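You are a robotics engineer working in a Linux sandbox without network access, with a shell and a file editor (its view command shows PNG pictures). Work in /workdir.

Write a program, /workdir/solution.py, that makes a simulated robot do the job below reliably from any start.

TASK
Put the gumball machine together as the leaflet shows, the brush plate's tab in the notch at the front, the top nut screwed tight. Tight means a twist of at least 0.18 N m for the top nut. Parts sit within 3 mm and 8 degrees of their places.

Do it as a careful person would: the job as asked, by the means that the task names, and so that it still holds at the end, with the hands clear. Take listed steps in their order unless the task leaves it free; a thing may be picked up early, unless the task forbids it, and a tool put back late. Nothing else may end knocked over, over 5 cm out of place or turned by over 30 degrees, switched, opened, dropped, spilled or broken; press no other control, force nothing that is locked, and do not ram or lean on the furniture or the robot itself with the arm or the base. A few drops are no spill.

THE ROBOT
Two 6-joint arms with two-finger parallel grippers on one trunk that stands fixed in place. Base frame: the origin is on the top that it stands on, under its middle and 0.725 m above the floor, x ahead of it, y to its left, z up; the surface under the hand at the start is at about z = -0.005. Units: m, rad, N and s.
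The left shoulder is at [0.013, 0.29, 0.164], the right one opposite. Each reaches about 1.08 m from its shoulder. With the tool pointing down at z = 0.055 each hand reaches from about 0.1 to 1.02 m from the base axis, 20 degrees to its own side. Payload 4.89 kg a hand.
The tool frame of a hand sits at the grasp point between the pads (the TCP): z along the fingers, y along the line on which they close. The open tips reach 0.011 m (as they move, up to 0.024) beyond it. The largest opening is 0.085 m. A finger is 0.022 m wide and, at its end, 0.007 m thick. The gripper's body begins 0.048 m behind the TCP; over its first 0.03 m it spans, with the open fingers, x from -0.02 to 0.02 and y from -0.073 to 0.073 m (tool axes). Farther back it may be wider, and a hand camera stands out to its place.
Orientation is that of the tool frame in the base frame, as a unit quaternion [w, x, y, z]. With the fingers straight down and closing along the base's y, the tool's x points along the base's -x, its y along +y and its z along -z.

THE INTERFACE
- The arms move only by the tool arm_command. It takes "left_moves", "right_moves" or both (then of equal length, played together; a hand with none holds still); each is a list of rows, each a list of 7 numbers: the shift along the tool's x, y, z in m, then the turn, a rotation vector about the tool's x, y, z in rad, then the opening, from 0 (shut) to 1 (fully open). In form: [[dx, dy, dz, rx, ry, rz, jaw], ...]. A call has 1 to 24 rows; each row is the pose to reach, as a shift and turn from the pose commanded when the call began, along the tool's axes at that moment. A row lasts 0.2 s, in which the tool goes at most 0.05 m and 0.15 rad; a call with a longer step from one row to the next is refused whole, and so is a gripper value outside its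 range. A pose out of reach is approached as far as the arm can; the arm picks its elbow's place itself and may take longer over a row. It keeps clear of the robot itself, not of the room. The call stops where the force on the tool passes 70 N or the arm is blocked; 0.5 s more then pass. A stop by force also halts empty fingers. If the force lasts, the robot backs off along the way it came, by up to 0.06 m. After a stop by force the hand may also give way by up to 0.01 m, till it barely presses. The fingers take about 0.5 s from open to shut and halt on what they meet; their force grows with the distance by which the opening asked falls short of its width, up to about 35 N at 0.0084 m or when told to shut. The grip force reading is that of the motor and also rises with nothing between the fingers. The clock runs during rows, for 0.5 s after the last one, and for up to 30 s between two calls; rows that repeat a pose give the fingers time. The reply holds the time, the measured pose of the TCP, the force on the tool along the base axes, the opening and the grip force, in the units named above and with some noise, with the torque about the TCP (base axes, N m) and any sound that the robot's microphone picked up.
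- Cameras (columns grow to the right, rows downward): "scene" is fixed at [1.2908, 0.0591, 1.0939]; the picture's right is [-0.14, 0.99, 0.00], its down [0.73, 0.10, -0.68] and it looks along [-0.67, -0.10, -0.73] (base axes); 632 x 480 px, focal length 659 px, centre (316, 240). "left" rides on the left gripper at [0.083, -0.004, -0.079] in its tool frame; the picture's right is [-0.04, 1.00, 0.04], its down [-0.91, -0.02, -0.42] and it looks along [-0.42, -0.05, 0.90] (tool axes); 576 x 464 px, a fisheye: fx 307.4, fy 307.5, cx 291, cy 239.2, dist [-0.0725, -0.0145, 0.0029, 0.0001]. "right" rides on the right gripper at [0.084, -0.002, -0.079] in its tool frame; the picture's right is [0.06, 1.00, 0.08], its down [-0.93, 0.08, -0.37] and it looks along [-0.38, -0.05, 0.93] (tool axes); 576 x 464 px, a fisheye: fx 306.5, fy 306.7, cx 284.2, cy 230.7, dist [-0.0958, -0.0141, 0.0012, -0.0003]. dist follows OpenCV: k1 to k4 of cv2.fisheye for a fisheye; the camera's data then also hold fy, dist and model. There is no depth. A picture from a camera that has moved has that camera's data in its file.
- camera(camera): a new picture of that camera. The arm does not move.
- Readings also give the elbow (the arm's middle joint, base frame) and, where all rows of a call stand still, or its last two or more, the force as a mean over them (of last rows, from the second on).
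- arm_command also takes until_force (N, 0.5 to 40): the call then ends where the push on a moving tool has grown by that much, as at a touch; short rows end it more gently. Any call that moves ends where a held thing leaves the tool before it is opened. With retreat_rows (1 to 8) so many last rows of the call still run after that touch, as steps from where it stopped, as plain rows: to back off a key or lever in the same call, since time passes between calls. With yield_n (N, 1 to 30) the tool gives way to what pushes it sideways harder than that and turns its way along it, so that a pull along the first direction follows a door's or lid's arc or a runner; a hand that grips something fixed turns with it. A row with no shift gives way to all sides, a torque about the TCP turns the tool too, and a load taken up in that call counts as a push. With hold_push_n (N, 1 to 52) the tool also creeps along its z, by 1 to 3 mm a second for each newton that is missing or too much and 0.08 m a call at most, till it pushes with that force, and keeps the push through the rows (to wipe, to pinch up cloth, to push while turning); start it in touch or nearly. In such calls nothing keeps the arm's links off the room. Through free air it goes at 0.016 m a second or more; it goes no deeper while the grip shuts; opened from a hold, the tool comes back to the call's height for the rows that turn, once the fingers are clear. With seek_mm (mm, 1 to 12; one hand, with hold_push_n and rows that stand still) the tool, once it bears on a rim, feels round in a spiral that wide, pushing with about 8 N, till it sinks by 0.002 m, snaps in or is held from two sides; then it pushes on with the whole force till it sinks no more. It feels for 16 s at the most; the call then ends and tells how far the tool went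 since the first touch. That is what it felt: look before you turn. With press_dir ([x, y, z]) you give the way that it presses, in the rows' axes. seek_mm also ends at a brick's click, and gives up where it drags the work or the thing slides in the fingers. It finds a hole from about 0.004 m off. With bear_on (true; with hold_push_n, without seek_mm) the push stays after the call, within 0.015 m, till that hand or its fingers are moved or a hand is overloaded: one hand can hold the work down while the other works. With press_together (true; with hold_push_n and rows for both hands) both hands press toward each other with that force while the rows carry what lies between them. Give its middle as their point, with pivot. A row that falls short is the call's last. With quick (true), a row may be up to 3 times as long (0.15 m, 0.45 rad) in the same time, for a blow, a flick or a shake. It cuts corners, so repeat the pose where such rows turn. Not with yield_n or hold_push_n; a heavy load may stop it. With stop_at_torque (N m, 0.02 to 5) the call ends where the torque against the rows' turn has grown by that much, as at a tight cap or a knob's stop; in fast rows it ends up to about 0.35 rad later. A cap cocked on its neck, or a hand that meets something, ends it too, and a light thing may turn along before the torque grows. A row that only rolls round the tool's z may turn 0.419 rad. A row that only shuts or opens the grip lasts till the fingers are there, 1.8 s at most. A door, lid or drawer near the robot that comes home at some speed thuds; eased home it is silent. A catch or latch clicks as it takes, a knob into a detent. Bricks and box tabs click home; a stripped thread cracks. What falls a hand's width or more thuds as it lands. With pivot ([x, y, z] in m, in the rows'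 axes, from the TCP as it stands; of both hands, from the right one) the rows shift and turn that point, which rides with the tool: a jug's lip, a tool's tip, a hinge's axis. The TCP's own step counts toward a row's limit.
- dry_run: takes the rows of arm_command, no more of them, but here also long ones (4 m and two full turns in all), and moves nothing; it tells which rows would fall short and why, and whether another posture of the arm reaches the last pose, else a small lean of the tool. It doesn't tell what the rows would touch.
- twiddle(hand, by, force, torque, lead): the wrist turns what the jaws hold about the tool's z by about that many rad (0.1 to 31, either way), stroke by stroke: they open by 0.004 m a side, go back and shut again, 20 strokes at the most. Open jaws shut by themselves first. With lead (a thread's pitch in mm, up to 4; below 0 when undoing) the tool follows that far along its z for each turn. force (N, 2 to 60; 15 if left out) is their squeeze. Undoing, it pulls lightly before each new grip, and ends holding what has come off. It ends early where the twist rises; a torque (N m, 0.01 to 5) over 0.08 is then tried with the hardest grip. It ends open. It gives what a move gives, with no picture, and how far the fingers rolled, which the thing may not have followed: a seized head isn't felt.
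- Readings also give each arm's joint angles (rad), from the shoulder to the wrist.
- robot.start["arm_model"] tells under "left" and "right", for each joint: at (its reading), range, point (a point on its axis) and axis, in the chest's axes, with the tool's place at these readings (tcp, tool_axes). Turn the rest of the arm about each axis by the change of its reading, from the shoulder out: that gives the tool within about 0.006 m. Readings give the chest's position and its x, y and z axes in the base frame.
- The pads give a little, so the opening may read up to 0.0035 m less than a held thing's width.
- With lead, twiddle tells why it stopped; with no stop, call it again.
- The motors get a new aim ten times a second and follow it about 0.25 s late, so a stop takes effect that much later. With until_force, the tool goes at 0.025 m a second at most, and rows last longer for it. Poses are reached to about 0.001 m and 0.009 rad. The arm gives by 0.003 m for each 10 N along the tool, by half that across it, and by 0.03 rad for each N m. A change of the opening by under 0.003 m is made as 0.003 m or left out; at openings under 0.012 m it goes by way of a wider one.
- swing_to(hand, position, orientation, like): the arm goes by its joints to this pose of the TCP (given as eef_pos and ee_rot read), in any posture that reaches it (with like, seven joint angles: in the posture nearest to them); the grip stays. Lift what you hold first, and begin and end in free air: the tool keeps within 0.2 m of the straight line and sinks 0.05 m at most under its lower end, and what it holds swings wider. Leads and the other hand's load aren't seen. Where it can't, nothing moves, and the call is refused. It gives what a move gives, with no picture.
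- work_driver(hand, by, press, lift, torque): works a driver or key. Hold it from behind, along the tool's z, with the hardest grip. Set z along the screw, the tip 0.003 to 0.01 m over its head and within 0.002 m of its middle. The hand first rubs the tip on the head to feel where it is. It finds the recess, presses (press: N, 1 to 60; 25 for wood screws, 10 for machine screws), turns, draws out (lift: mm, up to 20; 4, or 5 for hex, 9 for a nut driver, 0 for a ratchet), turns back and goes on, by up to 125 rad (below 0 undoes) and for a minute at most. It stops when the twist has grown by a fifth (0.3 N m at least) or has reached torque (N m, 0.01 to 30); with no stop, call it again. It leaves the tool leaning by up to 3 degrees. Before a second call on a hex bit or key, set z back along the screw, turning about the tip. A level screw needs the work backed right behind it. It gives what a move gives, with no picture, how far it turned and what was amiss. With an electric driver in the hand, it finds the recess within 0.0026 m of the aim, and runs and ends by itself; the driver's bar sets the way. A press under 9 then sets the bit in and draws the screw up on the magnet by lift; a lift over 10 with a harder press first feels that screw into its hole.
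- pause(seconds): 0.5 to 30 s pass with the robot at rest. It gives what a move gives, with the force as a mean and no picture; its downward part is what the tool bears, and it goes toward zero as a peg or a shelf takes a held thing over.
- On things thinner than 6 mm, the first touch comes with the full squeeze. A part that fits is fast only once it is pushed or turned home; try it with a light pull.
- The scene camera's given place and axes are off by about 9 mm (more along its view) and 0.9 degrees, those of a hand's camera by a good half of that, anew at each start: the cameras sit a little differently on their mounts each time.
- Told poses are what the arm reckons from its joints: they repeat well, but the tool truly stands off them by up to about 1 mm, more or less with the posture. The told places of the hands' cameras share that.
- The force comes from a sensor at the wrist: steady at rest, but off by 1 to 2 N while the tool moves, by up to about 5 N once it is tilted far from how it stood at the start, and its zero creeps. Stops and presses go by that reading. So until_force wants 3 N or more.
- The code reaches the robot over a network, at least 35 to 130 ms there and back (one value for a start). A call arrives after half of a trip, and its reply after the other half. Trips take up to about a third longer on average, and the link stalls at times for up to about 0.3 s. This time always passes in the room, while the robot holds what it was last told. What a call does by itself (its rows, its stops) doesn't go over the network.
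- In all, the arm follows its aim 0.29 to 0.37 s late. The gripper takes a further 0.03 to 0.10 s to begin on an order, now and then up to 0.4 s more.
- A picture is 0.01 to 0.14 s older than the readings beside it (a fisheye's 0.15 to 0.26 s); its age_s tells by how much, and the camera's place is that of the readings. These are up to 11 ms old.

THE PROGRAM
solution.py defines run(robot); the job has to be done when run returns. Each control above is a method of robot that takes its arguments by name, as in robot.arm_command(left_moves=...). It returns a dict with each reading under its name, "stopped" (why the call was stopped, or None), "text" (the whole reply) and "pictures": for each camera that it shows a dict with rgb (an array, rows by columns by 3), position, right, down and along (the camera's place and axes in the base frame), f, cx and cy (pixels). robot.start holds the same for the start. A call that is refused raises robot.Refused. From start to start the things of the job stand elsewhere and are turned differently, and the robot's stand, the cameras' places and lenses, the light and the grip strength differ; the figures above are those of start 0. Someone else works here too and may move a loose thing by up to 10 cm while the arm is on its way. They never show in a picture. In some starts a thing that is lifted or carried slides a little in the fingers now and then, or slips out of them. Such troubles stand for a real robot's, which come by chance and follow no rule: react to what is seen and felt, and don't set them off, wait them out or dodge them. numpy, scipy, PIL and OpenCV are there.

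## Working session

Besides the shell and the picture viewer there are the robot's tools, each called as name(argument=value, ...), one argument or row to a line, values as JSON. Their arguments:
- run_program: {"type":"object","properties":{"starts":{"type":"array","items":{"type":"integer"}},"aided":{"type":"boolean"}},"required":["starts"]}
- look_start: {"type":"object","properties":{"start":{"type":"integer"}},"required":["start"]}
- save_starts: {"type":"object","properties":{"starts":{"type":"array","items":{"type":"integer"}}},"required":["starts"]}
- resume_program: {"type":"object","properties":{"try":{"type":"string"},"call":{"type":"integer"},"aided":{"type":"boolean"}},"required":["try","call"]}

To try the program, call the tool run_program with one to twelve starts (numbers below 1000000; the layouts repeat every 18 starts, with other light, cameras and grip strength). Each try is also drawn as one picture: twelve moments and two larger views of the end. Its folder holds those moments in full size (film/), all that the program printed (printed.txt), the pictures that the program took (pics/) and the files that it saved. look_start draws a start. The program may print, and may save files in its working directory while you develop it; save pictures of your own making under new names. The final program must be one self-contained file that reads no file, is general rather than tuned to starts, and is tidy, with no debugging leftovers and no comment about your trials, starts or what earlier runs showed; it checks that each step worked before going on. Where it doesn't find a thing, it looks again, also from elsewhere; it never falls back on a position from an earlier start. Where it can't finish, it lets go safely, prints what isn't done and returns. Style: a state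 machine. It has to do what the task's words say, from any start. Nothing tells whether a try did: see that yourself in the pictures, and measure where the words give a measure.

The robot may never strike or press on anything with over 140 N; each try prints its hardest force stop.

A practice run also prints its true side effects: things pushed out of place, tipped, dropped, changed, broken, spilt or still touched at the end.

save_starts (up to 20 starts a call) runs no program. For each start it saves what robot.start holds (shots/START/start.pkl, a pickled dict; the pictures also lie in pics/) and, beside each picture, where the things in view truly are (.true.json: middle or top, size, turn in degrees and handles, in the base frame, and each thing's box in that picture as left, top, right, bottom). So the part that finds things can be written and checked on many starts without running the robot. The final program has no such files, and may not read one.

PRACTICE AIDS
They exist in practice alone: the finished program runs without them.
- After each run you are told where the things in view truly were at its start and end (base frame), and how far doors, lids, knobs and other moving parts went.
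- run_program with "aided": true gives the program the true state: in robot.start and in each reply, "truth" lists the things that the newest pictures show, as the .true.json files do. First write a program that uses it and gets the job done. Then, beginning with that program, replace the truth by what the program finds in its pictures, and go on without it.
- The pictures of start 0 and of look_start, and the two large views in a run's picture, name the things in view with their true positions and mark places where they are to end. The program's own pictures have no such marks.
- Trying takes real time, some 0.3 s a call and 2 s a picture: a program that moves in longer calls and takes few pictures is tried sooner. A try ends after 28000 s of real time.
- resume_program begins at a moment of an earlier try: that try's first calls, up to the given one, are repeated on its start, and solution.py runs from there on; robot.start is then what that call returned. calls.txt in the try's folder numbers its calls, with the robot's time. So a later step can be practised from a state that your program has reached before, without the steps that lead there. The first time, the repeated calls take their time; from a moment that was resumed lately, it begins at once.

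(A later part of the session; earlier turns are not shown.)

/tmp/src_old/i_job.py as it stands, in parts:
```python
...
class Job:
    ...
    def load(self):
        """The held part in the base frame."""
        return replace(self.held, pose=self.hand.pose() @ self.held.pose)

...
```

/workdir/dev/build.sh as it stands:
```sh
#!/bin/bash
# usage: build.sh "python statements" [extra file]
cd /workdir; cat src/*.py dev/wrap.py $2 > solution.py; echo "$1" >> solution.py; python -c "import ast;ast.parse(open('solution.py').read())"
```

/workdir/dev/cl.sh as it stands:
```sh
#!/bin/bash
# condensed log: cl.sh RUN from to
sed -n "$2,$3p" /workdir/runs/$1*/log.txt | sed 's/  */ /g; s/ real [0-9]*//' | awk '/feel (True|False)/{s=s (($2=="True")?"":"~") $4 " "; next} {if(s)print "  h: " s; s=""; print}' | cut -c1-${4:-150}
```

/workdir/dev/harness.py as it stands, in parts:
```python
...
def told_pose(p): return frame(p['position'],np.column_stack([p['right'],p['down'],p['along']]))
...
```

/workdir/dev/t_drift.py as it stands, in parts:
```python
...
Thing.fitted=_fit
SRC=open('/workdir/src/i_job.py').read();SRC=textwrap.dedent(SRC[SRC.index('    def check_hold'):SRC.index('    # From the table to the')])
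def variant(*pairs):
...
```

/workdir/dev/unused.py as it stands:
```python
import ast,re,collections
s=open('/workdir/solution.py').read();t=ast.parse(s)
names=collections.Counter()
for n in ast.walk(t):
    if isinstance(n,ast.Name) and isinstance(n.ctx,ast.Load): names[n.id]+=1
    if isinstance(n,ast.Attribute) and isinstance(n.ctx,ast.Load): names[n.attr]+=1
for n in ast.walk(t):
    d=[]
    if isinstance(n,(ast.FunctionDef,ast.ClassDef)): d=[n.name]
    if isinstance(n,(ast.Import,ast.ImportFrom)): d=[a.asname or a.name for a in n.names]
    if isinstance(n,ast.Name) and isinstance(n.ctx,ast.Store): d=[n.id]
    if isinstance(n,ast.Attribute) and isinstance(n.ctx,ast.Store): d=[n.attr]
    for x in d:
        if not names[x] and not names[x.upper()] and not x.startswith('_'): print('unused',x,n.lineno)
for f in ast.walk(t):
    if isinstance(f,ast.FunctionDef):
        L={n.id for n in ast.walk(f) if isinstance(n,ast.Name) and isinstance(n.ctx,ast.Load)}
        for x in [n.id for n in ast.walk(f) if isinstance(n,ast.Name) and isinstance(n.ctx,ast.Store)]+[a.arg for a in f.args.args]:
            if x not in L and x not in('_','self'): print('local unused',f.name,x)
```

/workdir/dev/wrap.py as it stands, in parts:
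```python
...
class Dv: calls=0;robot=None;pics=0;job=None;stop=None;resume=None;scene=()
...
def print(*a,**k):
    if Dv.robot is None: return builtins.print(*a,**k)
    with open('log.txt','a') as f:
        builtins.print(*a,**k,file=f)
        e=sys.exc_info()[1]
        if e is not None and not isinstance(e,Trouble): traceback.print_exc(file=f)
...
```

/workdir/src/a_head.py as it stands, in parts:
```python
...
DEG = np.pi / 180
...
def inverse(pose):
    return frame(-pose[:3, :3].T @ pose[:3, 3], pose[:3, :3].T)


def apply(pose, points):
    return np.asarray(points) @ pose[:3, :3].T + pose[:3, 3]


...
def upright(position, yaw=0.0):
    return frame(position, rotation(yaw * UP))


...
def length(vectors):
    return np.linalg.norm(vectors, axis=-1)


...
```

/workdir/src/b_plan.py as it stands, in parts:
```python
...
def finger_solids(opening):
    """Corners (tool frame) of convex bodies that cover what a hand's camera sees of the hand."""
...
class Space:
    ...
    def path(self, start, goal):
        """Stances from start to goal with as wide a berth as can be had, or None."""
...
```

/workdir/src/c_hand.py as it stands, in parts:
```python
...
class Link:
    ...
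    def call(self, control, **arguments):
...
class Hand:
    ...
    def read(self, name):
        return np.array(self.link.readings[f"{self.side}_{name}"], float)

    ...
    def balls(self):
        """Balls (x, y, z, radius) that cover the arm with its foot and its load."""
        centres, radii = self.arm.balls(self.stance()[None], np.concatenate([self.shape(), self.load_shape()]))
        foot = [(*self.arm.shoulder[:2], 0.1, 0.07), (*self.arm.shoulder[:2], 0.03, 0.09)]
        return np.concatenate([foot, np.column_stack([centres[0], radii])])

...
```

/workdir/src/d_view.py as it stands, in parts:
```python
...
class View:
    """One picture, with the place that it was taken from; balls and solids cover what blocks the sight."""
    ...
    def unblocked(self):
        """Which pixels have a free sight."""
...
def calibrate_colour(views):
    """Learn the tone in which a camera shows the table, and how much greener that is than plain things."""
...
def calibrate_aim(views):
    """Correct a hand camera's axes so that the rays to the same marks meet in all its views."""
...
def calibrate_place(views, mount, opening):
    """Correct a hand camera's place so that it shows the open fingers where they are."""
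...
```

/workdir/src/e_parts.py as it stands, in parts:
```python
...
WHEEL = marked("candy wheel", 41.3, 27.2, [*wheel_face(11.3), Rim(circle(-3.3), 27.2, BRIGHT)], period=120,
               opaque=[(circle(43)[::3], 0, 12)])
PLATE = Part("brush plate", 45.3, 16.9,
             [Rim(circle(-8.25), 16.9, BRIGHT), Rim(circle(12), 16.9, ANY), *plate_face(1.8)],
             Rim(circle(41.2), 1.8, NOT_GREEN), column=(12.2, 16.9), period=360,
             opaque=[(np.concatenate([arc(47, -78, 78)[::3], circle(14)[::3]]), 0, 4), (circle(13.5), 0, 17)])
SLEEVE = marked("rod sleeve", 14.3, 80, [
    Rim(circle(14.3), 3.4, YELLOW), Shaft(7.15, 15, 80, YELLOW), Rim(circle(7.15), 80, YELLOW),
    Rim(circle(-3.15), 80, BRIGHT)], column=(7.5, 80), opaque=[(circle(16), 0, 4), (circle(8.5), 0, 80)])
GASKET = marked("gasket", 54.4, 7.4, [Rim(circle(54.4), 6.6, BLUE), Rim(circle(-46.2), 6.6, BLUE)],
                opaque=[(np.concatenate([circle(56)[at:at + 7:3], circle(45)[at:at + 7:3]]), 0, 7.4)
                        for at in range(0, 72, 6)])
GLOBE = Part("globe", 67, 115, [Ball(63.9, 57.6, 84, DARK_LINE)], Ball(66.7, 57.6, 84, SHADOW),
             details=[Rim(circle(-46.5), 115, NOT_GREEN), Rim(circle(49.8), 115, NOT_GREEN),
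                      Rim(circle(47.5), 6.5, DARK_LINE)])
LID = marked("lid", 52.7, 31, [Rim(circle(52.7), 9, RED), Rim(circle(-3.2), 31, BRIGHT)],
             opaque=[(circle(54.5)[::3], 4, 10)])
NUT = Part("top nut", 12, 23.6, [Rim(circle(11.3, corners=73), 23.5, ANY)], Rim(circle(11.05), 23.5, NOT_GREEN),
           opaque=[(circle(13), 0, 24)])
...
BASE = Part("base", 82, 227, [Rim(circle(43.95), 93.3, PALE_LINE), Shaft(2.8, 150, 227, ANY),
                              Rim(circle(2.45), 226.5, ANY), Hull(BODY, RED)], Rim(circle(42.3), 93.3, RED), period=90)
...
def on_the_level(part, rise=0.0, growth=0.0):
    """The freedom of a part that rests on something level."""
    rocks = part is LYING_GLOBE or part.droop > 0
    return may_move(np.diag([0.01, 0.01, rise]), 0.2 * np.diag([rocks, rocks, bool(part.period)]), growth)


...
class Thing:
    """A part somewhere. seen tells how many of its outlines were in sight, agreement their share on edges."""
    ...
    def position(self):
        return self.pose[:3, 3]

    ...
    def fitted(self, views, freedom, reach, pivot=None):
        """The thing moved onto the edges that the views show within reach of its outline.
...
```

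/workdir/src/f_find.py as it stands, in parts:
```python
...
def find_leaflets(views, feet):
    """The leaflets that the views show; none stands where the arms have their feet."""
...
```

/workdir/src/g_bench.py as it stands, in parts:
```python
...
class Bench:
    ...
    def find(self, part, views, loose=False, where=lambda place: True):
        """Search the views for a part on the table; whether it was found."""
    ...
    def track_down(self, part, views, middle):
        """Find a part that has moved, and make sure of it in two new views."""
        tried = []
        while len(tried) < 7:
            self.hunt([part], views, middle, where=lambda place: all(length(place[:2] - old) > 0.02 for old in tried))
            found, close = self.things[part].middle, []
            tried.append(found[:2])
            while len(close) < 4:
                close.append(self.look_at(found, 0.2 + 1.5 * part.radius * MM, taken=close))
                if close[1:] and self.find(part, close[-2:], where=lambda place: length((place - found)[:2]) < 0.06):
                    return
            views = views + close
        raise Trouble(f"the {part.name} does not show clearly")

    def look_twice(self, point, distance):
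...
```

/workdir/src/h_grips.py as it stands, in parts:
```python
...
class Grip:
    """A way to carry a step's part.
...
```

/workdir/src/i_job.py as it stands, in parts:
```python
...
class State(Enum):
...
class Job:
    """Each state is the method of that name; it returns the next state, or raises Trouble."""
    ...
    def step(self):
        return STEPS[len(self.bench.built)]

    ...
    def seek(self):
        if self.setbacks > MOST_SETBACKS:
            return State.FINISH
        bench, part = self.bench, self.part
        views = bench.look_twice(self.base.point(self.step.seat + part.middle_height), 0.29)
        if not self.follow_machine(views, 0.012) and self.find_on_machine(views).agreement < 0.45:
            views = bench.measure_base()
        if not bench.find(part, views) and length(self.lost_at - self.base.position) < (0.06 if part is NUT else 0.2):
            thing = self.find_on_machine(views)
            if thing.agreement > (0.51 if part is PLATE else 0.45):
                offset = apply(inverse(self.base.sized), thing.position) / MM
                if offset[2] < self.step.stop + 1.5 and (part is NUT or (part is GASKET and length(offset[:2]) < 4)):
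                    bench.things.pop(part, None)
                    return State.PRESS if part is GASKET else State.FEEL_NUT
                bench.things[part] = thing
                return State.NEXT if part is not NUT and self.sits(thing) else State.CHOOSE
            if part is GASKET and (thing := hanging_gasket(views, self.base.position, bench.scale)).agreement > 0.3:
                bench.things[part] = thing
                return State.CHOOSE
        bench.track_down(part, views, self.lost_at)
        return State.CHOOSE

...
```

View /tmp/v.png

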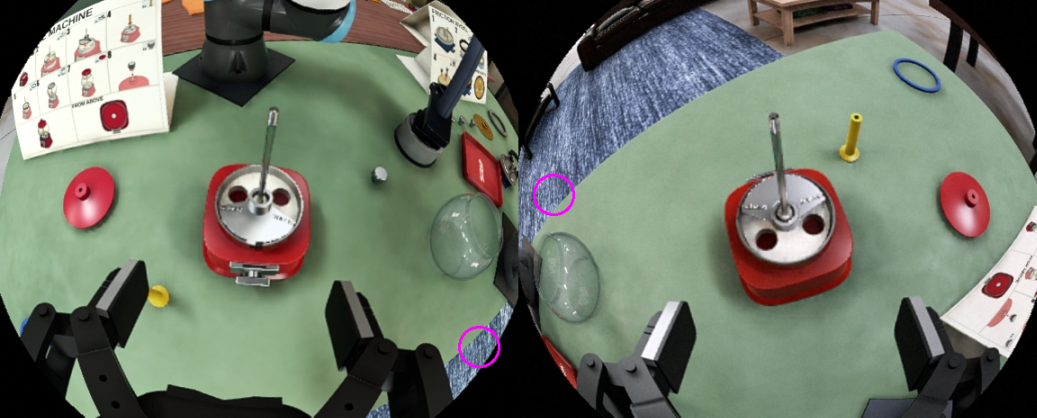

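```bash
cd /workdir && python - <<'EOF'
def edit(p,*pairs):
    s=open(p).read()
    for a,b in pairs:
        assert s.count(a)==1,a
        s=s.replace(a,b)
    open(p,'w').write(s)
edit('src/i_job.py',
('''        if not bench.find(part, views) and length(self.lost_at - self.base.position) < (0.06 if part is NUT else 0.2):
''','''        beside = bench.find(part, views, where=lambda place: length(place - self.base.position) < 0.25)
        if not beside and length(self.lost_at - self.base.position) < (0.06 if part is NUT else 0.2):
'''))
edit('src/g_bench.py',
('''            views = views + close
''','''            views = views + close
            del self.things[part]
'''))
EOF
cat > dev/p_829.py <<'EOF'

def run(robot):
    import json
    Dv.robot=robot;Dv.t0=time.time();Dv.acted=False;Dv.calls=199
    class R: start=pickle.load(open('/workdir/shots/829/start.pkl','rb'))
    j=Dv.job=Job(R);b=j.bench;H={h.side:h for h in b.hands};V={}
    for f in sorted(glob.glob('/workdir/runs/116_start829/pics/*.png'))[:16]:
        n,s=os.path.basename(f)[:-4].split('_')
        if s=='scene': continue
        p=json.load(open(f[:-3]+'json'));p['rgb']=cv2.imread(f)[:,:,::-1];h=H[s];tool=told_pose(p)@inverse(h.mount)
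        V[int(n),s]=View(p,h.lens,solids=[apply(tool,c) for c in finger_solids(0.085)])
    for s,h in H.items():
        own=[v for (n,t),v in V.items() if t==s and n<=30]
        calibrate_aim(own);calibrate_place(own,h.mount,0.085);calibrate_colour(own)
    W=list(V.values())
    for v in W: v.clear=v.unblocked()
    base=Thing(BASE,upright((0.339,-0.169,-0.005),31*DEG),1.065).fitted(W[-3:],on_the_level(BASE,0.001,0.005),0.006)
    b.things[BASE]=base;b.scale,b.table=base.scale,base.position[2];b.built=[WHEEL];b.handled={WHEEL,PLATE};b.overview=W
    b.leaflets=[replace(l,table=b.table) for l in find_leaflets(W[:12],np.array([h.balls()[1,:3] for h in b.hands]))];print(b.leaflets)
    for p,xy in((SLEEVE,(.496,-.221)),(GASKET,(.762,-.349)),(GLOBE,(.175,.133)),(LID,(.462,-.427)),(NUT,(.147,-.052))): b.things[p]=Thing(p,upright((*xy,b.table)),b.scale)
    b.link.robot=robot;b.link.call('pause',seconds=0.5)
    j.grip=Grip(H['right'],j.step,j.step.holds[0],0);j.setbacks=1;j.attempts=1;j.state=State.RECOVER
    try: j.run()
    except Exception: traceback.print_exc(file=sys.stdout)
EOF
dev/build.sh "Dv.stop=(2,'CHOOSE')" dev/p_829.py
```

```text
(no output)
```

resume_program(
  try="116_start829",
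  call=199,
  aided=true,
)

```text
start 829: the program ran to its end; ended at 527 s after 76 calls; force stops 0; side effects: none; picture: runs/118_start829/film.png
truly, at the start (base frame, m): candy wheel middle [0.226, -0.279, 0.009], turned 146.0 degrees; brush plate middle [0.273, -0.051, 0.004], turned 157.0 degrees; rod sleeve middle [0.496, -0.221, 0.037], turned 144.0 degrees; gasket middle [0.762, -0.349, -0.001], turned 98.0 degrees; globe middle [0.175, 0.133, 0.056], turned 65.0 degrees; gumball machine lid middle [0.462, -0.427, 0.011], turned 150.0 degrees; top nut middle [0.147, -0.052, 0.007], turned 162.0 degrees; leaflet middle [0.338, -0.6, 0.118], turned 130.0 degrees; gumball machine base middle [0.345, -0.166, 0.116], turned 121.0 degrees
truly, at the end (base frame, m): candy wheel middle [0.339, -0.169, 0.085], turned 124.0 degrees; brush plate middle [0.353, -0.161, 0.091], turned 121.0 degrees; rod sleeve middle [0.496, -0.221, 0.037], turned 144.0 degrees; gasket middle [0.762, -0.349, -0.001], turned 98.0 degrees; globe middle [0.175, 0.133, 0.056], turned 65.0 degrees; gumball machine lid middle [0.462, -0.427, 0.011], turned 150.0 degrees; top nut middle [0.147, -0.052, 0.007], turned 162.0 degrees; gumball machine base middle [0.344, -0.166, 0.116], turned 121.0 degrees; leaflet middle [0.338, -0.6, 0.118], turned 130.0 degrees
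```

```bash
cd /workdir && cat src/*.py > solution.py; dev/cl.sh 117 1 200 150
```

```text
sed: can't read /workdir/runs/117*/log.txt: No such file or directory
```

```bash
cd /workdir && grep -E "^\[call|^[A-Z_]+:" runs/118_start829/log.txt | awk '{printf "%s ", $NF}'; echo; cat src/*.py > solution.py && python dev/unused.py; awk 'length>120' solution.py; grep -E "truth|Dv\.|pickle|open\(" solution.py; python -c "import solution"; cp solution.py bak/solution_119.py; rm -rf bak/src_119; cp -r src bak/src_119; diff bak/solution_116.py solution.py
```

```text
RECOVER SEEK CHOOSE APPROACH GRASP SET_DOWN SEEK CHOOSE SIGHT APPROACH GRASP CARRY AIM LOWER RELEASE INSPECT NEXT CHOOSE 
local unused edges eye
1636a1637
>             del self.things[part]
2564c2565,2566
<         if not bench.find(part, views) and length(self.lost_at - self.base.position) < (0.06 if part is NUT else 0.2):
---
>         beside = bench.find(part, views, where=lambda place: length(place - self.base.position) < 0.25)
>         if not beside and length(self.lost_at - self.base.position) < (0.06 if part is NUT else 0.2):
```

run_program(
  starts=[837,838,839,840,841,842,843,844,845,846,847,848],
)

```text
start 837: the program ran to its end; ended at 1069 s after 422 calls; force stops 0; side effects: none; picture: runs/119_start837/film.png
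truly, at the start (base frame, m): candy wheel middle [0.321, -0.019, 0.006], turned -38.0 degrees; brush plate middle [0.539, -0.08, 0.0], turned 128.0 degrees; rod sleeve middle [0.531, -0.503, 0.035], turned 107.0 degrees; gasket middle [0.701, -0.483, -0.005], turned 106.0 degrees; globe middle [0.203, 0.046, 0.054], turned 154.0 degrees; gumball machine lid middle [0.552, -0.335, 0.008], turned -60.0 degrees; top nut middle [0.26, -0.27, 0.004], turned 37.0 degrees; leaflet middle [0.394, -0.552, 0.118], turned 133.0 degrees; gumball machine base middle [0.408, -0.214, 0.115], turned 140.0 degrees
truly, at the end (base frame, m): candy wheel middle [0.403, -0.219, 0.083], turned -100.0 degrees; brush plate middle [0.414, -0.207, 0.089], turned 139.0 degrees; rod sleeve middle [0.404, -0.22, 0.142], turned 144.0 degrees; gasket middle [0.404, -0.219, 0.072], turned 136.0 degrees; globe middle [0.403, -0.22, 0.139], turned 108.0 degrees; gumball machine lid middle [0.404, -0.22, 0.211], turned -45.0 degrees; top nut middle [0.404, -0.219, 0.241], turned -51.0 degrees; scrap tray middle [0.071, 0.189, 0.004], turned 122.0 degrees
GRASP: the globe has slid in the fingers
the globe is not where it was
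APPROACH: no free way for the left arm
the gumball machine is put together

start 838: the program ran to its end; ended at 953 s after 393 calls; force stops 0; side effects: none; picture: runs/119_start838/film.png
truly, at the start (base frame, m): candy wheel middle [0.824, -0.325, 0.015], turned -128.0 degrees; brush plate middle [0.696, 0.003, 0.009], turned -176.0 degrees; rod sleeve middle [0.416, -0.477, 0.045], turned -154.0 degrees; gasket middle [0.637, -0.533, 0.004], turned -130.0 degrees; globe middle [0.738, 0.166, 0.065], turned 2.0 degrees; gumball machine lid middle [0.581, -0.351, 0.017], turned -46.0 degrees; top nut middle [0.466, 0.051, 0.013], turned -118.0 degrees; leaflet middle [0.274, -0.419, 0.135], turned 86.0 degrees; gumball machine base middle [0.623, -0.164, 0.129], turned 32.0 degrees; thumb nut middle [0.502, 0.376, 0.013], turned -6.0 degrees; scrap tray middle [0.66, 0.365, 0.012], turned 94.0 degrees
truly, at the end (base frame, m): candy wheel middle [0.62, -0.158, 0.096], turned 151.0 degrees; brush plate middle [0.63, -0.172, 0.103], turned 31.0 degrees; rod sleeve middle [0.62, -0.159, 0.158], turned -115.0 degrees; gasket middle [0.619, -0.158, 0.084], turned -91.0 degrees; globe middle [0.619, -0.159, 0.154], turned -21.0 degrees; gumball machine lid middle [0.62, -0.159, 0.23], turned -23.0 degrees; top nut middle [0.62, -0.158, 0.261], turned 99.0 degrees; leaflet middle [0.274, -0.419, 0.135], turned 86.0 degrees; gumball machine base middle [0.623, -0.164, 0.129], turned 32.0 degrees
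the gumball machine is put together

start 839: the program ran to its end; ended at 1482 s after 614 calls; force stops 0; side effects: none; picture: runs/119_start839/film.png
truly, at the start (base frame, m): candy wheel middle [0.785, -0.389, 0.013], turned 82.0 degrees; brush plate middle [0.716, -0.132, 0.007], turned 140.0 degrees; rod sleeve middle [0.678, -0.449, 0.041], turned -48.0 degrees; gasket middle [0.583, -0.579, 0.002], turned -88.0 degrees; globe middle [0.623, 0.093, 0.06], turned 6.0 degrees; gumball machine lid middle [0.539, -0.447, 0.015], turned 3.0 degrees; top nut middle [0.619, -0.14, 0.011], turned 78.0 degrees; gumball machine base middle [0.598, -0.25, 0.121], turned 89.0 degrees; thumb nut middle [0.502, 0.285, 0.012], turned 11.0 degrees; leaflet middle [0.288, -0.438, 0.133], turned 94.0 degrees
truly, at the end (base frame, m): candy wheel middle [0.591, -0.249, 0.089], turned -152.0 degrees; brush plate middle [0.608, -0.249, 0.096], turned 89.0 degrees; rod sleeve middle [0.591, -0.249, 0.149], turned -70.0 degrees; gasket middle [0.592, -0.249, 0.079], turned -47.0 degrees; globe middle [0.59, -0.248, 0.145], turned -32.0 degrees; gumball machine lid middle [0.591, -0.249, 0.217], turned 29.0 degrees; top nut middle [0.591, -0.249, 0.247], turned -141.0 degrees; leaflet middle [0.288, -0.438, 0.133], turned 94.0 degrees; gumball machine base middle [0.598, -0.25, 0.121], turned 89.0 degrees
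CARRY: the candy wheel slipped out of the fingers
the gasket is not where it was
GRASP: the top nut has slid in the fingers
the top nut is not where it was
APPROACH: not found: top nut
the gumball machine is put together

start 840: the program ran to its end; ended at 1105 s after 471 calls; force stops 0; side effects: none; picture: runs/119_start840/film.png
truly, at the start (base frame, m): candy wheel middle [0.253, 0.481, 0.013], turned 106.0 degrees; brush plate middle [0.22, 0.115, 0.008], turned -93.0 degrees; rod sleeve middle [0.36, 0.407, 0.04], turned 86.0 degrees; gasket middle [0.245, 0.655, 0.003], turned -143.0 degrees; globe middle [0.198, -0.024, 0.057], turned 178.0 degrees; gumball machine lid middle [0.42, 0.256, 0.015], turned 175.0 degrees; top nut middle [0.319, 0.195, 0.011], turned -151.0 degrees; gumball machine base middle [0.274, 0.303, 0.114], turned -79.0 degrees; leaflet middle [0.562, 0.599, 0.141], turned -85.0 degrees
truly, at the end (base frame, m): candy wheel middle [0.279, 0.304, 0.085], turned 41.0 degrees; brush plate middle [0.264, 0.301, 0.091], turned -78.0 degrees; rod sleeve middle [0.28, 0.304, 0.14], turned 73.0 degrees; gasket middle [0.28, 0.305, 0.075], turned -172.0 degrees; globe middle [0.279, 0.304, 0.137], turned -115.0 degrees; gumball machine lid middle [0.279, 0.304, 0.204], turned -177.0 degrees; top nut middle [0.28, 0.304, 0.231], turned 120.0 degrees
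GRASP: the fingers did not close on the gasket
the globe is not where it was
the globe is not where it was
the gumball machine is put together

start 841: the program ran to its end; ended at 1042 s after 437 calls; force stops 0; side effects: none; picture: runs/119_start841/film.png
truly, at the start (base frame, m): candy wheel middle [0.84, -0.054, 0.011], turned -133.0 degrees; brush plate middle [0.806, 0.057, 0.006], turned -89.0 degrees; rod sleeve middle [0.821, -0.338, 0.037], turned 127.0 degrees; gasket middle [0.727, -0.433, 0.001], turned 24.0 degrees; globe middle [0.634, 0.244, 0.055], turned 49.0 degrees; gumball machine lid middle [0.613, -0.285, 0.013], turned -1.0 degrees; top nut middle [0.642, 0.066, 0.009], turned 135.0 degrees; leaflet middle [0.403, -0.401, 0.132], turned 92.0 degrees; gumball machine base middle [0.653, -0.078, 0.111], turned 82.0 degrees; thumb nut middle [0.438, 0.446, 0.011], turned 8.0 degrees; scrap tray middle [0.653, 0.456, 0.009], turned 71.0 degrees; thumb nut middle [0.449, 0.501, 0.011], turned -36.0 degrees
truly, at the end (base frame, m): candy wheel middle [0.648, -0.077, 0.082], turned -159.0 degrees; brush plate middle [0.662, -0.079, 0.088], turned 79.0 degrees; rod sleeve middle [0.647, -0.076, 0.136], turned 149.0 degrees; gasket middle [0.648, -0.076, 0.072], turned 60.0 degrees; globe middle [0.646, -0.077, 0.133], turned 26.0 degrees; gumball machine lid middle [0.647, -0.077, 0.2], turned 22.0 degrees; top nut middle [0.647, -0.077, 0.227], turned 178.0 degrees; leaflet middle [0.403, -0.401, 0.132], turned 92.0 degrees
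CARRY: the candy wheel slipped out of the fingers
CARRY: the gasket slipped out of the fingers
the gumball machine is put together

start 842: the program ran to its end; ended at 973 s after 413 calls; force stops 0; side effects: none; picture: runs/119_start842/film.png
truly, at the start (base frame, m): candy wheel middle [0.132, -0.277, 0.008], turned 150.0 degrees; brush plate middle [0.231, -0.104, 0.002], turned 4.0 degrees; rod sleeve middle [0.258, -0.392, 0.037], turned 134.0 degrees; gasket middle [0.413, -0.405, -0.003], turned 110.0 degrees; globe middle [0.175, 0.106, 0.056], turned 54.0 degrees; gumball machine lid middle [0.565, -0.251, 0.01], turned -44.0 degrees; top nut middle [0.149, -0.125, 0.006], turned 37.0 degrees; leaflet middle [0.272, -0.649, 0.132], turned 132.0 degrees; gumball machine base middle [0.321, -0.209, 0.118], turned 130.0 degrees
truly, at the end (base frame, m): candy wheel middle [0.316, -0.213, 0.085], turned 9.0 degrees; brush plate middle [0.33, -0.203, 0.092], turned 129.0 degrees; rod sleeve middle [0.316, -0.214, 0.145], turned 179.0 degrees; gasket middle [0.317, -0.214, 0.074], turned 148.0 degrees; globe middle [0.316, -0.213, 0.142], turned 2.0 degrees; gumball machine lid middle [0.317, -0.213, 0.215], turned -45.0 degrees; top nut middle [0.316, -0.213, 0.245], turned 164.0 degrees; gumball machine base middle [0.322, -0.209, 0.118], turned 130.0 degrees
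CARRY: the lid slipped out of the fingers
GRASP: the lid slipped out of the fingers
the gumball machine is put together

start 843: the program ran to its end; ended at 1389 s after 608 calls; force stops 0; side effects: none; picture: runs/119_start843/film.png
truly, at the start (base frame, m): candy wheel middle [0.435, 0.321, 0.011], turned -13.0 degrees; brush plate middle [0.187, 0.288, 0.005], turned -14.0 degrees; rod sleeve middle [0.295, 0.557, 0.04], turned 67.0 degrees; gasket middle [0.397, 0.773, 0.0], turned -30.0 degrees; globe middle [0.282, 0.103, 0.059], turned -64.0 degrees; gumball machine lid middle [0.451, 0.548, 0.013], turned 163.0 degrees; top nut middle [0.424, 0.236, 0.009], turned 136.0 degrees; thumb nut middle [0.417, -0.15, 0.009], turned -151.0 degrees; scrap tray middle [0.279, -0.144, 0.008], turned -100.0 degrees; thumb nut middle [0.398, -0.195, 0.009], turned -155.0 degrees
truly, at the end (base frame, m): candy wheel middle [0.312, 0.413, 0.089], turned -7.0 degrees; brush plate middle [0.297, 0.42, 0.096], turned -115.0 degrees; rod sleeve middle [0.313, 0.412, 0.149], turned 38.0 degrees; gasket middle [0.312, 0.413, 0.078], turned -52.0 degrees; globe middle [0.312, 0.414, 0.146], turned 11.0 degrees; gumball machine lid middle [0.313, 0.413, 0.219], turned 146.0 degrees; top nut middle [0.313, 0.413, 0.249], turned 75.0 degrees; gumball machine base middle [0.307, 0.416, 0.121], turned -115.0 degrees; scrap tray middle [0.279, -0.144, 0.008], turned -100.0 degrees; thumb nut middle [0.417, -0.15, 0.009], turned -151.0 degrees; thumb nut middle [0.398, -0.195, 0.009], turned -155.0 degrees
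GRASP: the brush plate slipped out of the fingers
INSPECT: the brush plate does not show in its place
CARRY: the globe slipped out of the fingers
the globe is not where it was
GRASP: the globe slipped out of the fingers
RECOVER: stopped in row 1 (left hand): the held thing left the tool; the commanded pose is now the measured one
the gumball machine is put together

start 844: the program ran to its end; ended at 943 s after 393 calls; force stops 0; side effects: none; picture: runs/119_start844/film.png
truly, at the start (base frame, m): candy wheel middle [0.376, -0.098, 0.009], turned -7.0 degrees; brush plate middle [0.398, 0.164, 0.004], turned 96.0 degrees; rod sleeve middle [0.367, -0.206, 0.035], turned 161.0 degrees; gasket middle [0.037, -0.227, 0.0], turned -45.0 degrees; globe middle [0.446, 0.365, 0.052], turned 10.0 degrees; gumball machine lid middle [0.136, -0.067, 0.011], turned -130.0 degrees; top nut middle [0.294, 0.284, 0.008], turned -19.0 degrees; scrap tray middle [0.608, 0.502, 0.009], turned 51.0 degrees; thumb nut middle [0.492, 0.564, 0.009], turned -38.0 degrees; thumb nut middle [0.533, 0.607, 0.009], turned -83.0 degrees; thumb nut middle [0.571, 0.662, 0.009], turned -35.0 degrees; clamp plate middle [0.647, 0.735, 0.003], turned 50.0 degrees; gumball machine base middle [0.275, 0.063, 0.108], turned 24.0 degrees
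truly, at the end (base frame, m): candy wheel middle [0.272, 0.067, 0.079], turned 24.0 degrees; brush plate middle [0.278, 0.054, 0.085], turned 24.0 degrees; rod sleeve middle [0.272, 0.067, 0.132], turned -161.0 degrees; gasket middle [0.273, 0.068, 0.069], turned 173.0 degrees; globe middle [0.273, 0.067, 0.129], turned 1.0 degrees; gumball machine lid middle [0.273, 0.067, 0.194], turned -115.0 degrees; top nut middle [0.272, 0.068, 0.221], turned -50.0 degrees; gumball machine base middle [0.275, 0.062, 0.108], turned 24.0 degrees
APPROACH: the left arm fell short
the gumball machine is put together

start 845: the program ran to its end; ended at 893 s after 377 calls; force stops 0; side effects: none; picture: runs/119_start845/film.png
truly, at the start (base frame, m): candy wheel middle [0.595, -0.124, 0.01], turned 39.0 degrees; brush plate middle [0.726, -0.482, 0.005], turned 22.0 degrees; rod sleeve middle [0.789, -0.344, 0.037], turned -48.0 degrees; gasket middle [0.581, -0.643, 0.0], turned 141.0 degrees; globe middle [0.738, 0.021, 0.055], turned 100.0 degrees; gumball machine lid middle [0.563, -0.411, 0.012], turned -4.0 degrees; top nut middle [0.47, -0.192, 0.008], turned 87.0 degrees; leaflet middle [0.3, -0.435, 0.121], turned 93.0 degrees; gumball machine base middle [0.616, -0.273, 0.112], turned 140.0 degrees; thumb nut middle [0.509, 0.271, 0.01], turned -10.0 degrees; thumb nut middle [0.507, 0.326, 0.01], turned -59.0 degrees
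truly, at the end (base frame, m): candy wheel middle [0.612, -0.278, 0.082], turned 19.0 degrees; brush plate middle [0.622, -0.265, 0.088], turned 141.0 degrees; rod sleeve middle [0.612, -0.278, 0.138], turned -3.0 degrees; gasket middle [0.613, -0.279, 0.072], turned 178.0 degrees; globe middle [0.612, -0.278, 0.134], turned 76.0 degrees; gumball machine lid middle [0.612, -0.278, 0.201], turned 12.0 degrees; top nut middle [0.612, -0.278, 0.229], turned 96.0 degrees; leaflet middle [0.3, -0.435, 0.121], turned 93.0 degrees; gumball machine base middle [0.616, -0.274, 0.112], turned 140.0 degrees
the gumball machine is put together

start 846: the program ran to its end; ended at 1439 s after 583 calls; force stops 0; side effects: none; picture: runs/119_start846/film.png
truly, at the start (base frame, m): candy wheel middle [0.52, -0.192, 0.009], turned 179.0 degrees; brush plate middle [0.373, 0.004, 0.003], turned 74.0 degrees; rod sleeve middle [0.24, -0.238, 0.036], turned -81.0 degrees; gasket middle [0.639, -0.306, -0.001], turned -49.0 degrees; globe middle [0.166, 0.175, 0.053], turned -151.0 degrees; gumball machine lid middle [0.489, -0.347, 0.011], turned -23.0 degrees; top nut middle [0.21, -0.124, 0.007], turned 105.0 degrees; leaflet middle [0.356, -0.508, 0.123], turned 146.0 degrees; gumball machine base middle [0.324, -0.137, 0.111], turned -175.0 degrees
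truly, at the end (base frame, m): candy wheel middle [0.325, -0.144, 0.081], turned -171.0 degrees; brush plate middle [0.324, -0.128, 0.087], turned -175.0 degrees; rod sleeve middle [0.325, -0.143, 0.136], turned -61.0 degrees; gasket middle [0.325, -0.144, 0.071], turned -21.0 degrees; globe middle [0.324, -0.144, 0.133], turned 172.0 degrees; gumball machine lid middle [0.325, -0.143, 0.201], turned 8.0 degrees; top nut middle [0.325, -0.143, 0.228], turned 128.0 degrees
LOWER: the brush plate does not go down to its seat
LOWER: the brush plate does not go down to its seat
GRASP: the top nut slipped out of the fingers
the gumball machine is put together

start 847: the program ran to its end; ended at 908 s after 394 calls; force stops 0; side effects: none; picture: runs/119_start847/film.png
truly, at the start (base frame, m): candy wheel middle [0.226, -0.279, 0.009], turned 146.0 degrees; brush plate middle [0.273, -0.051, 0.004], turned 157.0 degrees; rod sleeve middle [0.496, -0.221, 0.037], turned 144.0 degrees; gasket middle [0.762, -0.349, -0.001], turned 98.0 degrees; globe middle [0.175, 0.133, 0.056], turned 65.0 degrees; gumball machine lid middle [0.462, -0.427, 0.011], turned 150.0 degrees; top nut middle [0.147, -0.052, 0.007], turned 162.0 degrees; leaflet middle [0.338, -0.6, 0.118], turned 130.0 degrees; gumball machine base middle [0.345, -0.166, 0.116], turned 121.0 degrees
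truly, at the end (base frame, m): candy wheel middle [0.34, -0.169, 0.085], turned 121.0 degrees; brush plate middle [0.354, -0.161, 0.091], turned 121.0 degrees; rod sleeve middle [0.339, -0.169, 0.143], turned 159.0 degrees; gasket middle [0.34, -0.169, 0.074], turned 114.0 degrees; globe middle [0.341, -0.17, 0.139], turned 19.0 degrees; gumball machine lid middle [0.34, -0.17, 0.21], turned 177.0 degrees; top nut middle [0.339, -0.169, 0.239], turned -57.0 degrees; leaflet middle [0.338, -0.6, 0.118], turned 130.0 degrees
CARRY: the lid slipped out of the fingers
the gumball machine is put together

start 848: the program ran to its end; ended at 878 s after 369 calls; force stops 0; side effects: none; picture: runs/119_start848/film.png
truly, at the start (base frame, m): candy wheel middle [0.556, -0.26, 0.014], turned 133.0 degrees; brush plate middle [0.311, -0.02, 0.008], turned -138.0 degrees; rod sleeve middle [0.516, -0.037, 0.043], turned -104.0 degrees; gasket middle [0.782, -0.4, 0.003], turned 8.0 degrees; globe middle [0.165, 0.069, 0.062], turned -151.0 degrees; gumball machine lid middle [0.503, -0.401, 0.016], turned 33.0 degrees; top nut middle [0.267, -0.283, 0.012], turned -42.0 degrees; leaflet middle [0.361, -0.572, 0.131], turned 146.0 degrees; gumball machine base middle [0.381, -0.187, 0.124], turned 163.0 degrees
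truly, at the end (base frame, m): candy wheel middle [0.38, -0.194, 0.092], turned 163.0 degrees; brush plate middle [0.385, -0.178, 0.098], turned 162.0 degrees; rod sleeve middle [0.379, -0.194, 0.152], turned -119.0 degrees; gasket middle [0.381, -0.193, 0.081], turned 23.0 degrees; globe middle [0.379, -0.193, 0.148], turned 164.0 degrees; gumball machine lid middle [0.38, -0.194, 0.221], turned 64.0 degrees; top nut middle [0.379, -0.193, 0.251], turned 74.0 degrees; leaflet middle [-0.391, 0.045, 0.131], turned 139.0 degrees; thumb nut middle [-0.123, 0.045, 0.013], turned 24.0 degrees
the gumball machine is put together
```

```bash
cd /workdir && cmp solution.py runs/119_start848/solution.py && echo same; grep -nE "^import|^from" solution.py; grep -nE "#.*(start [0-9]|trial|run [0-9]|debug|TODO)" solution.py; grep -c "slipped out" runs/119_start*/printed.txt | tr '\n' ' '
```

```text
same
7:import contextlib
8:import copy
9:import itertools
10:import re
11:from dataclasses import dataclass, replace
12:from enum import Enum, auto
13:from functools import cached_property
15:import cv2
16:import numpy as np
17:from scipy import ndimage, optimize
18:from scipy.spatial.transform import Rotation
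runs/119_start837/printed.txt:0 runs/119_start838/printed.txt:0 runs/119_start839/printed.txt:1 runs/119_start840/printed.txt:0 runs/119_start841/printed.txt:2 runs/119_start842/printed.txt:2 runs/119_start843/printed.txt:3 runs/119_start844/printed.txt:0 runs/119_start845/printed.txt:0 runs/119_start846/printed.txt:1 runs/119_start847/printed.txt:1 runs/119_start848/printed.txt:0 
```

View /workdir/runs/119_start843/film.png

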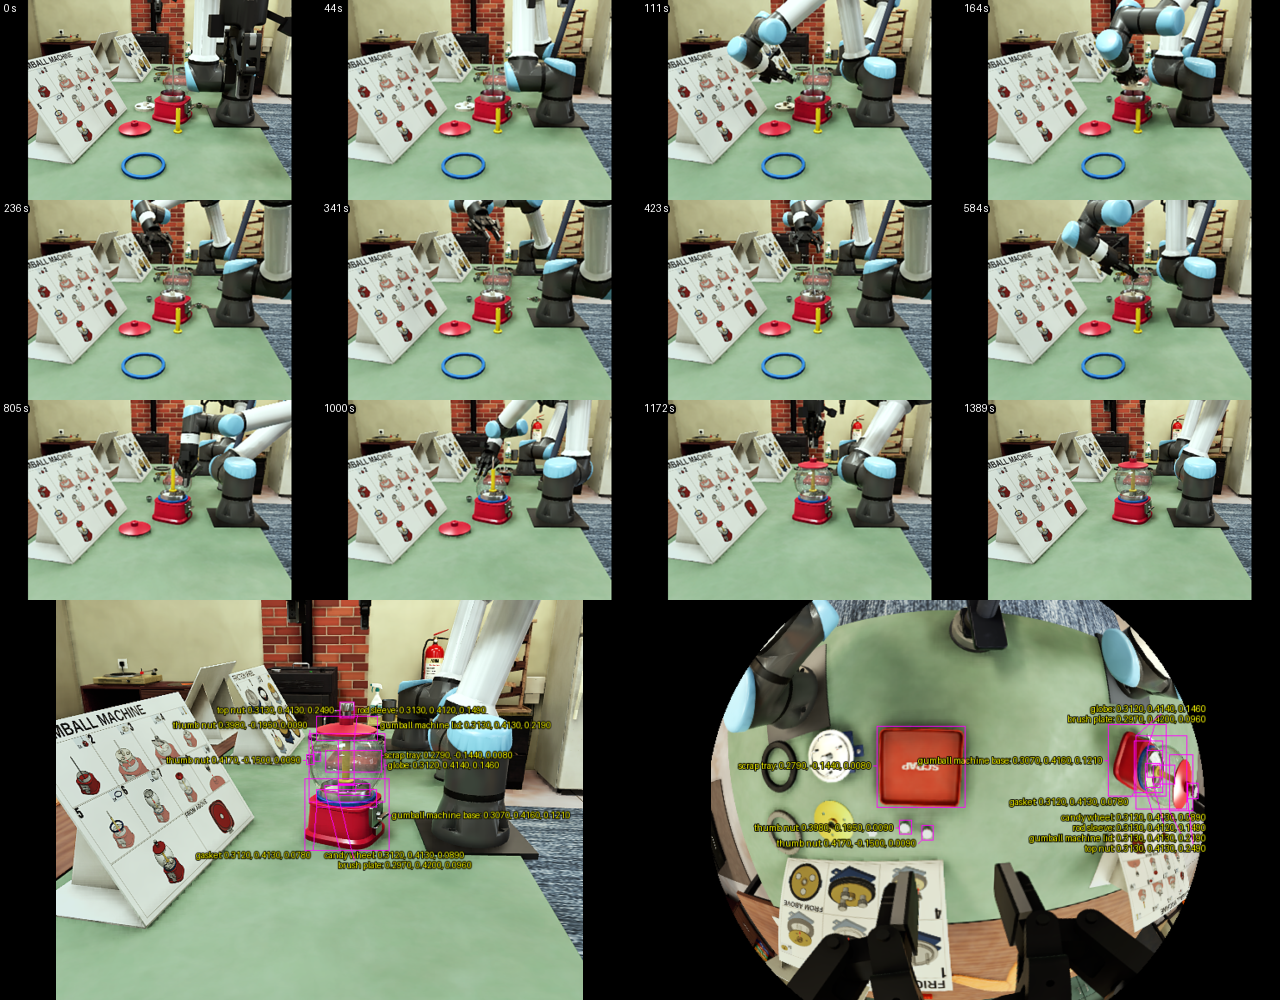

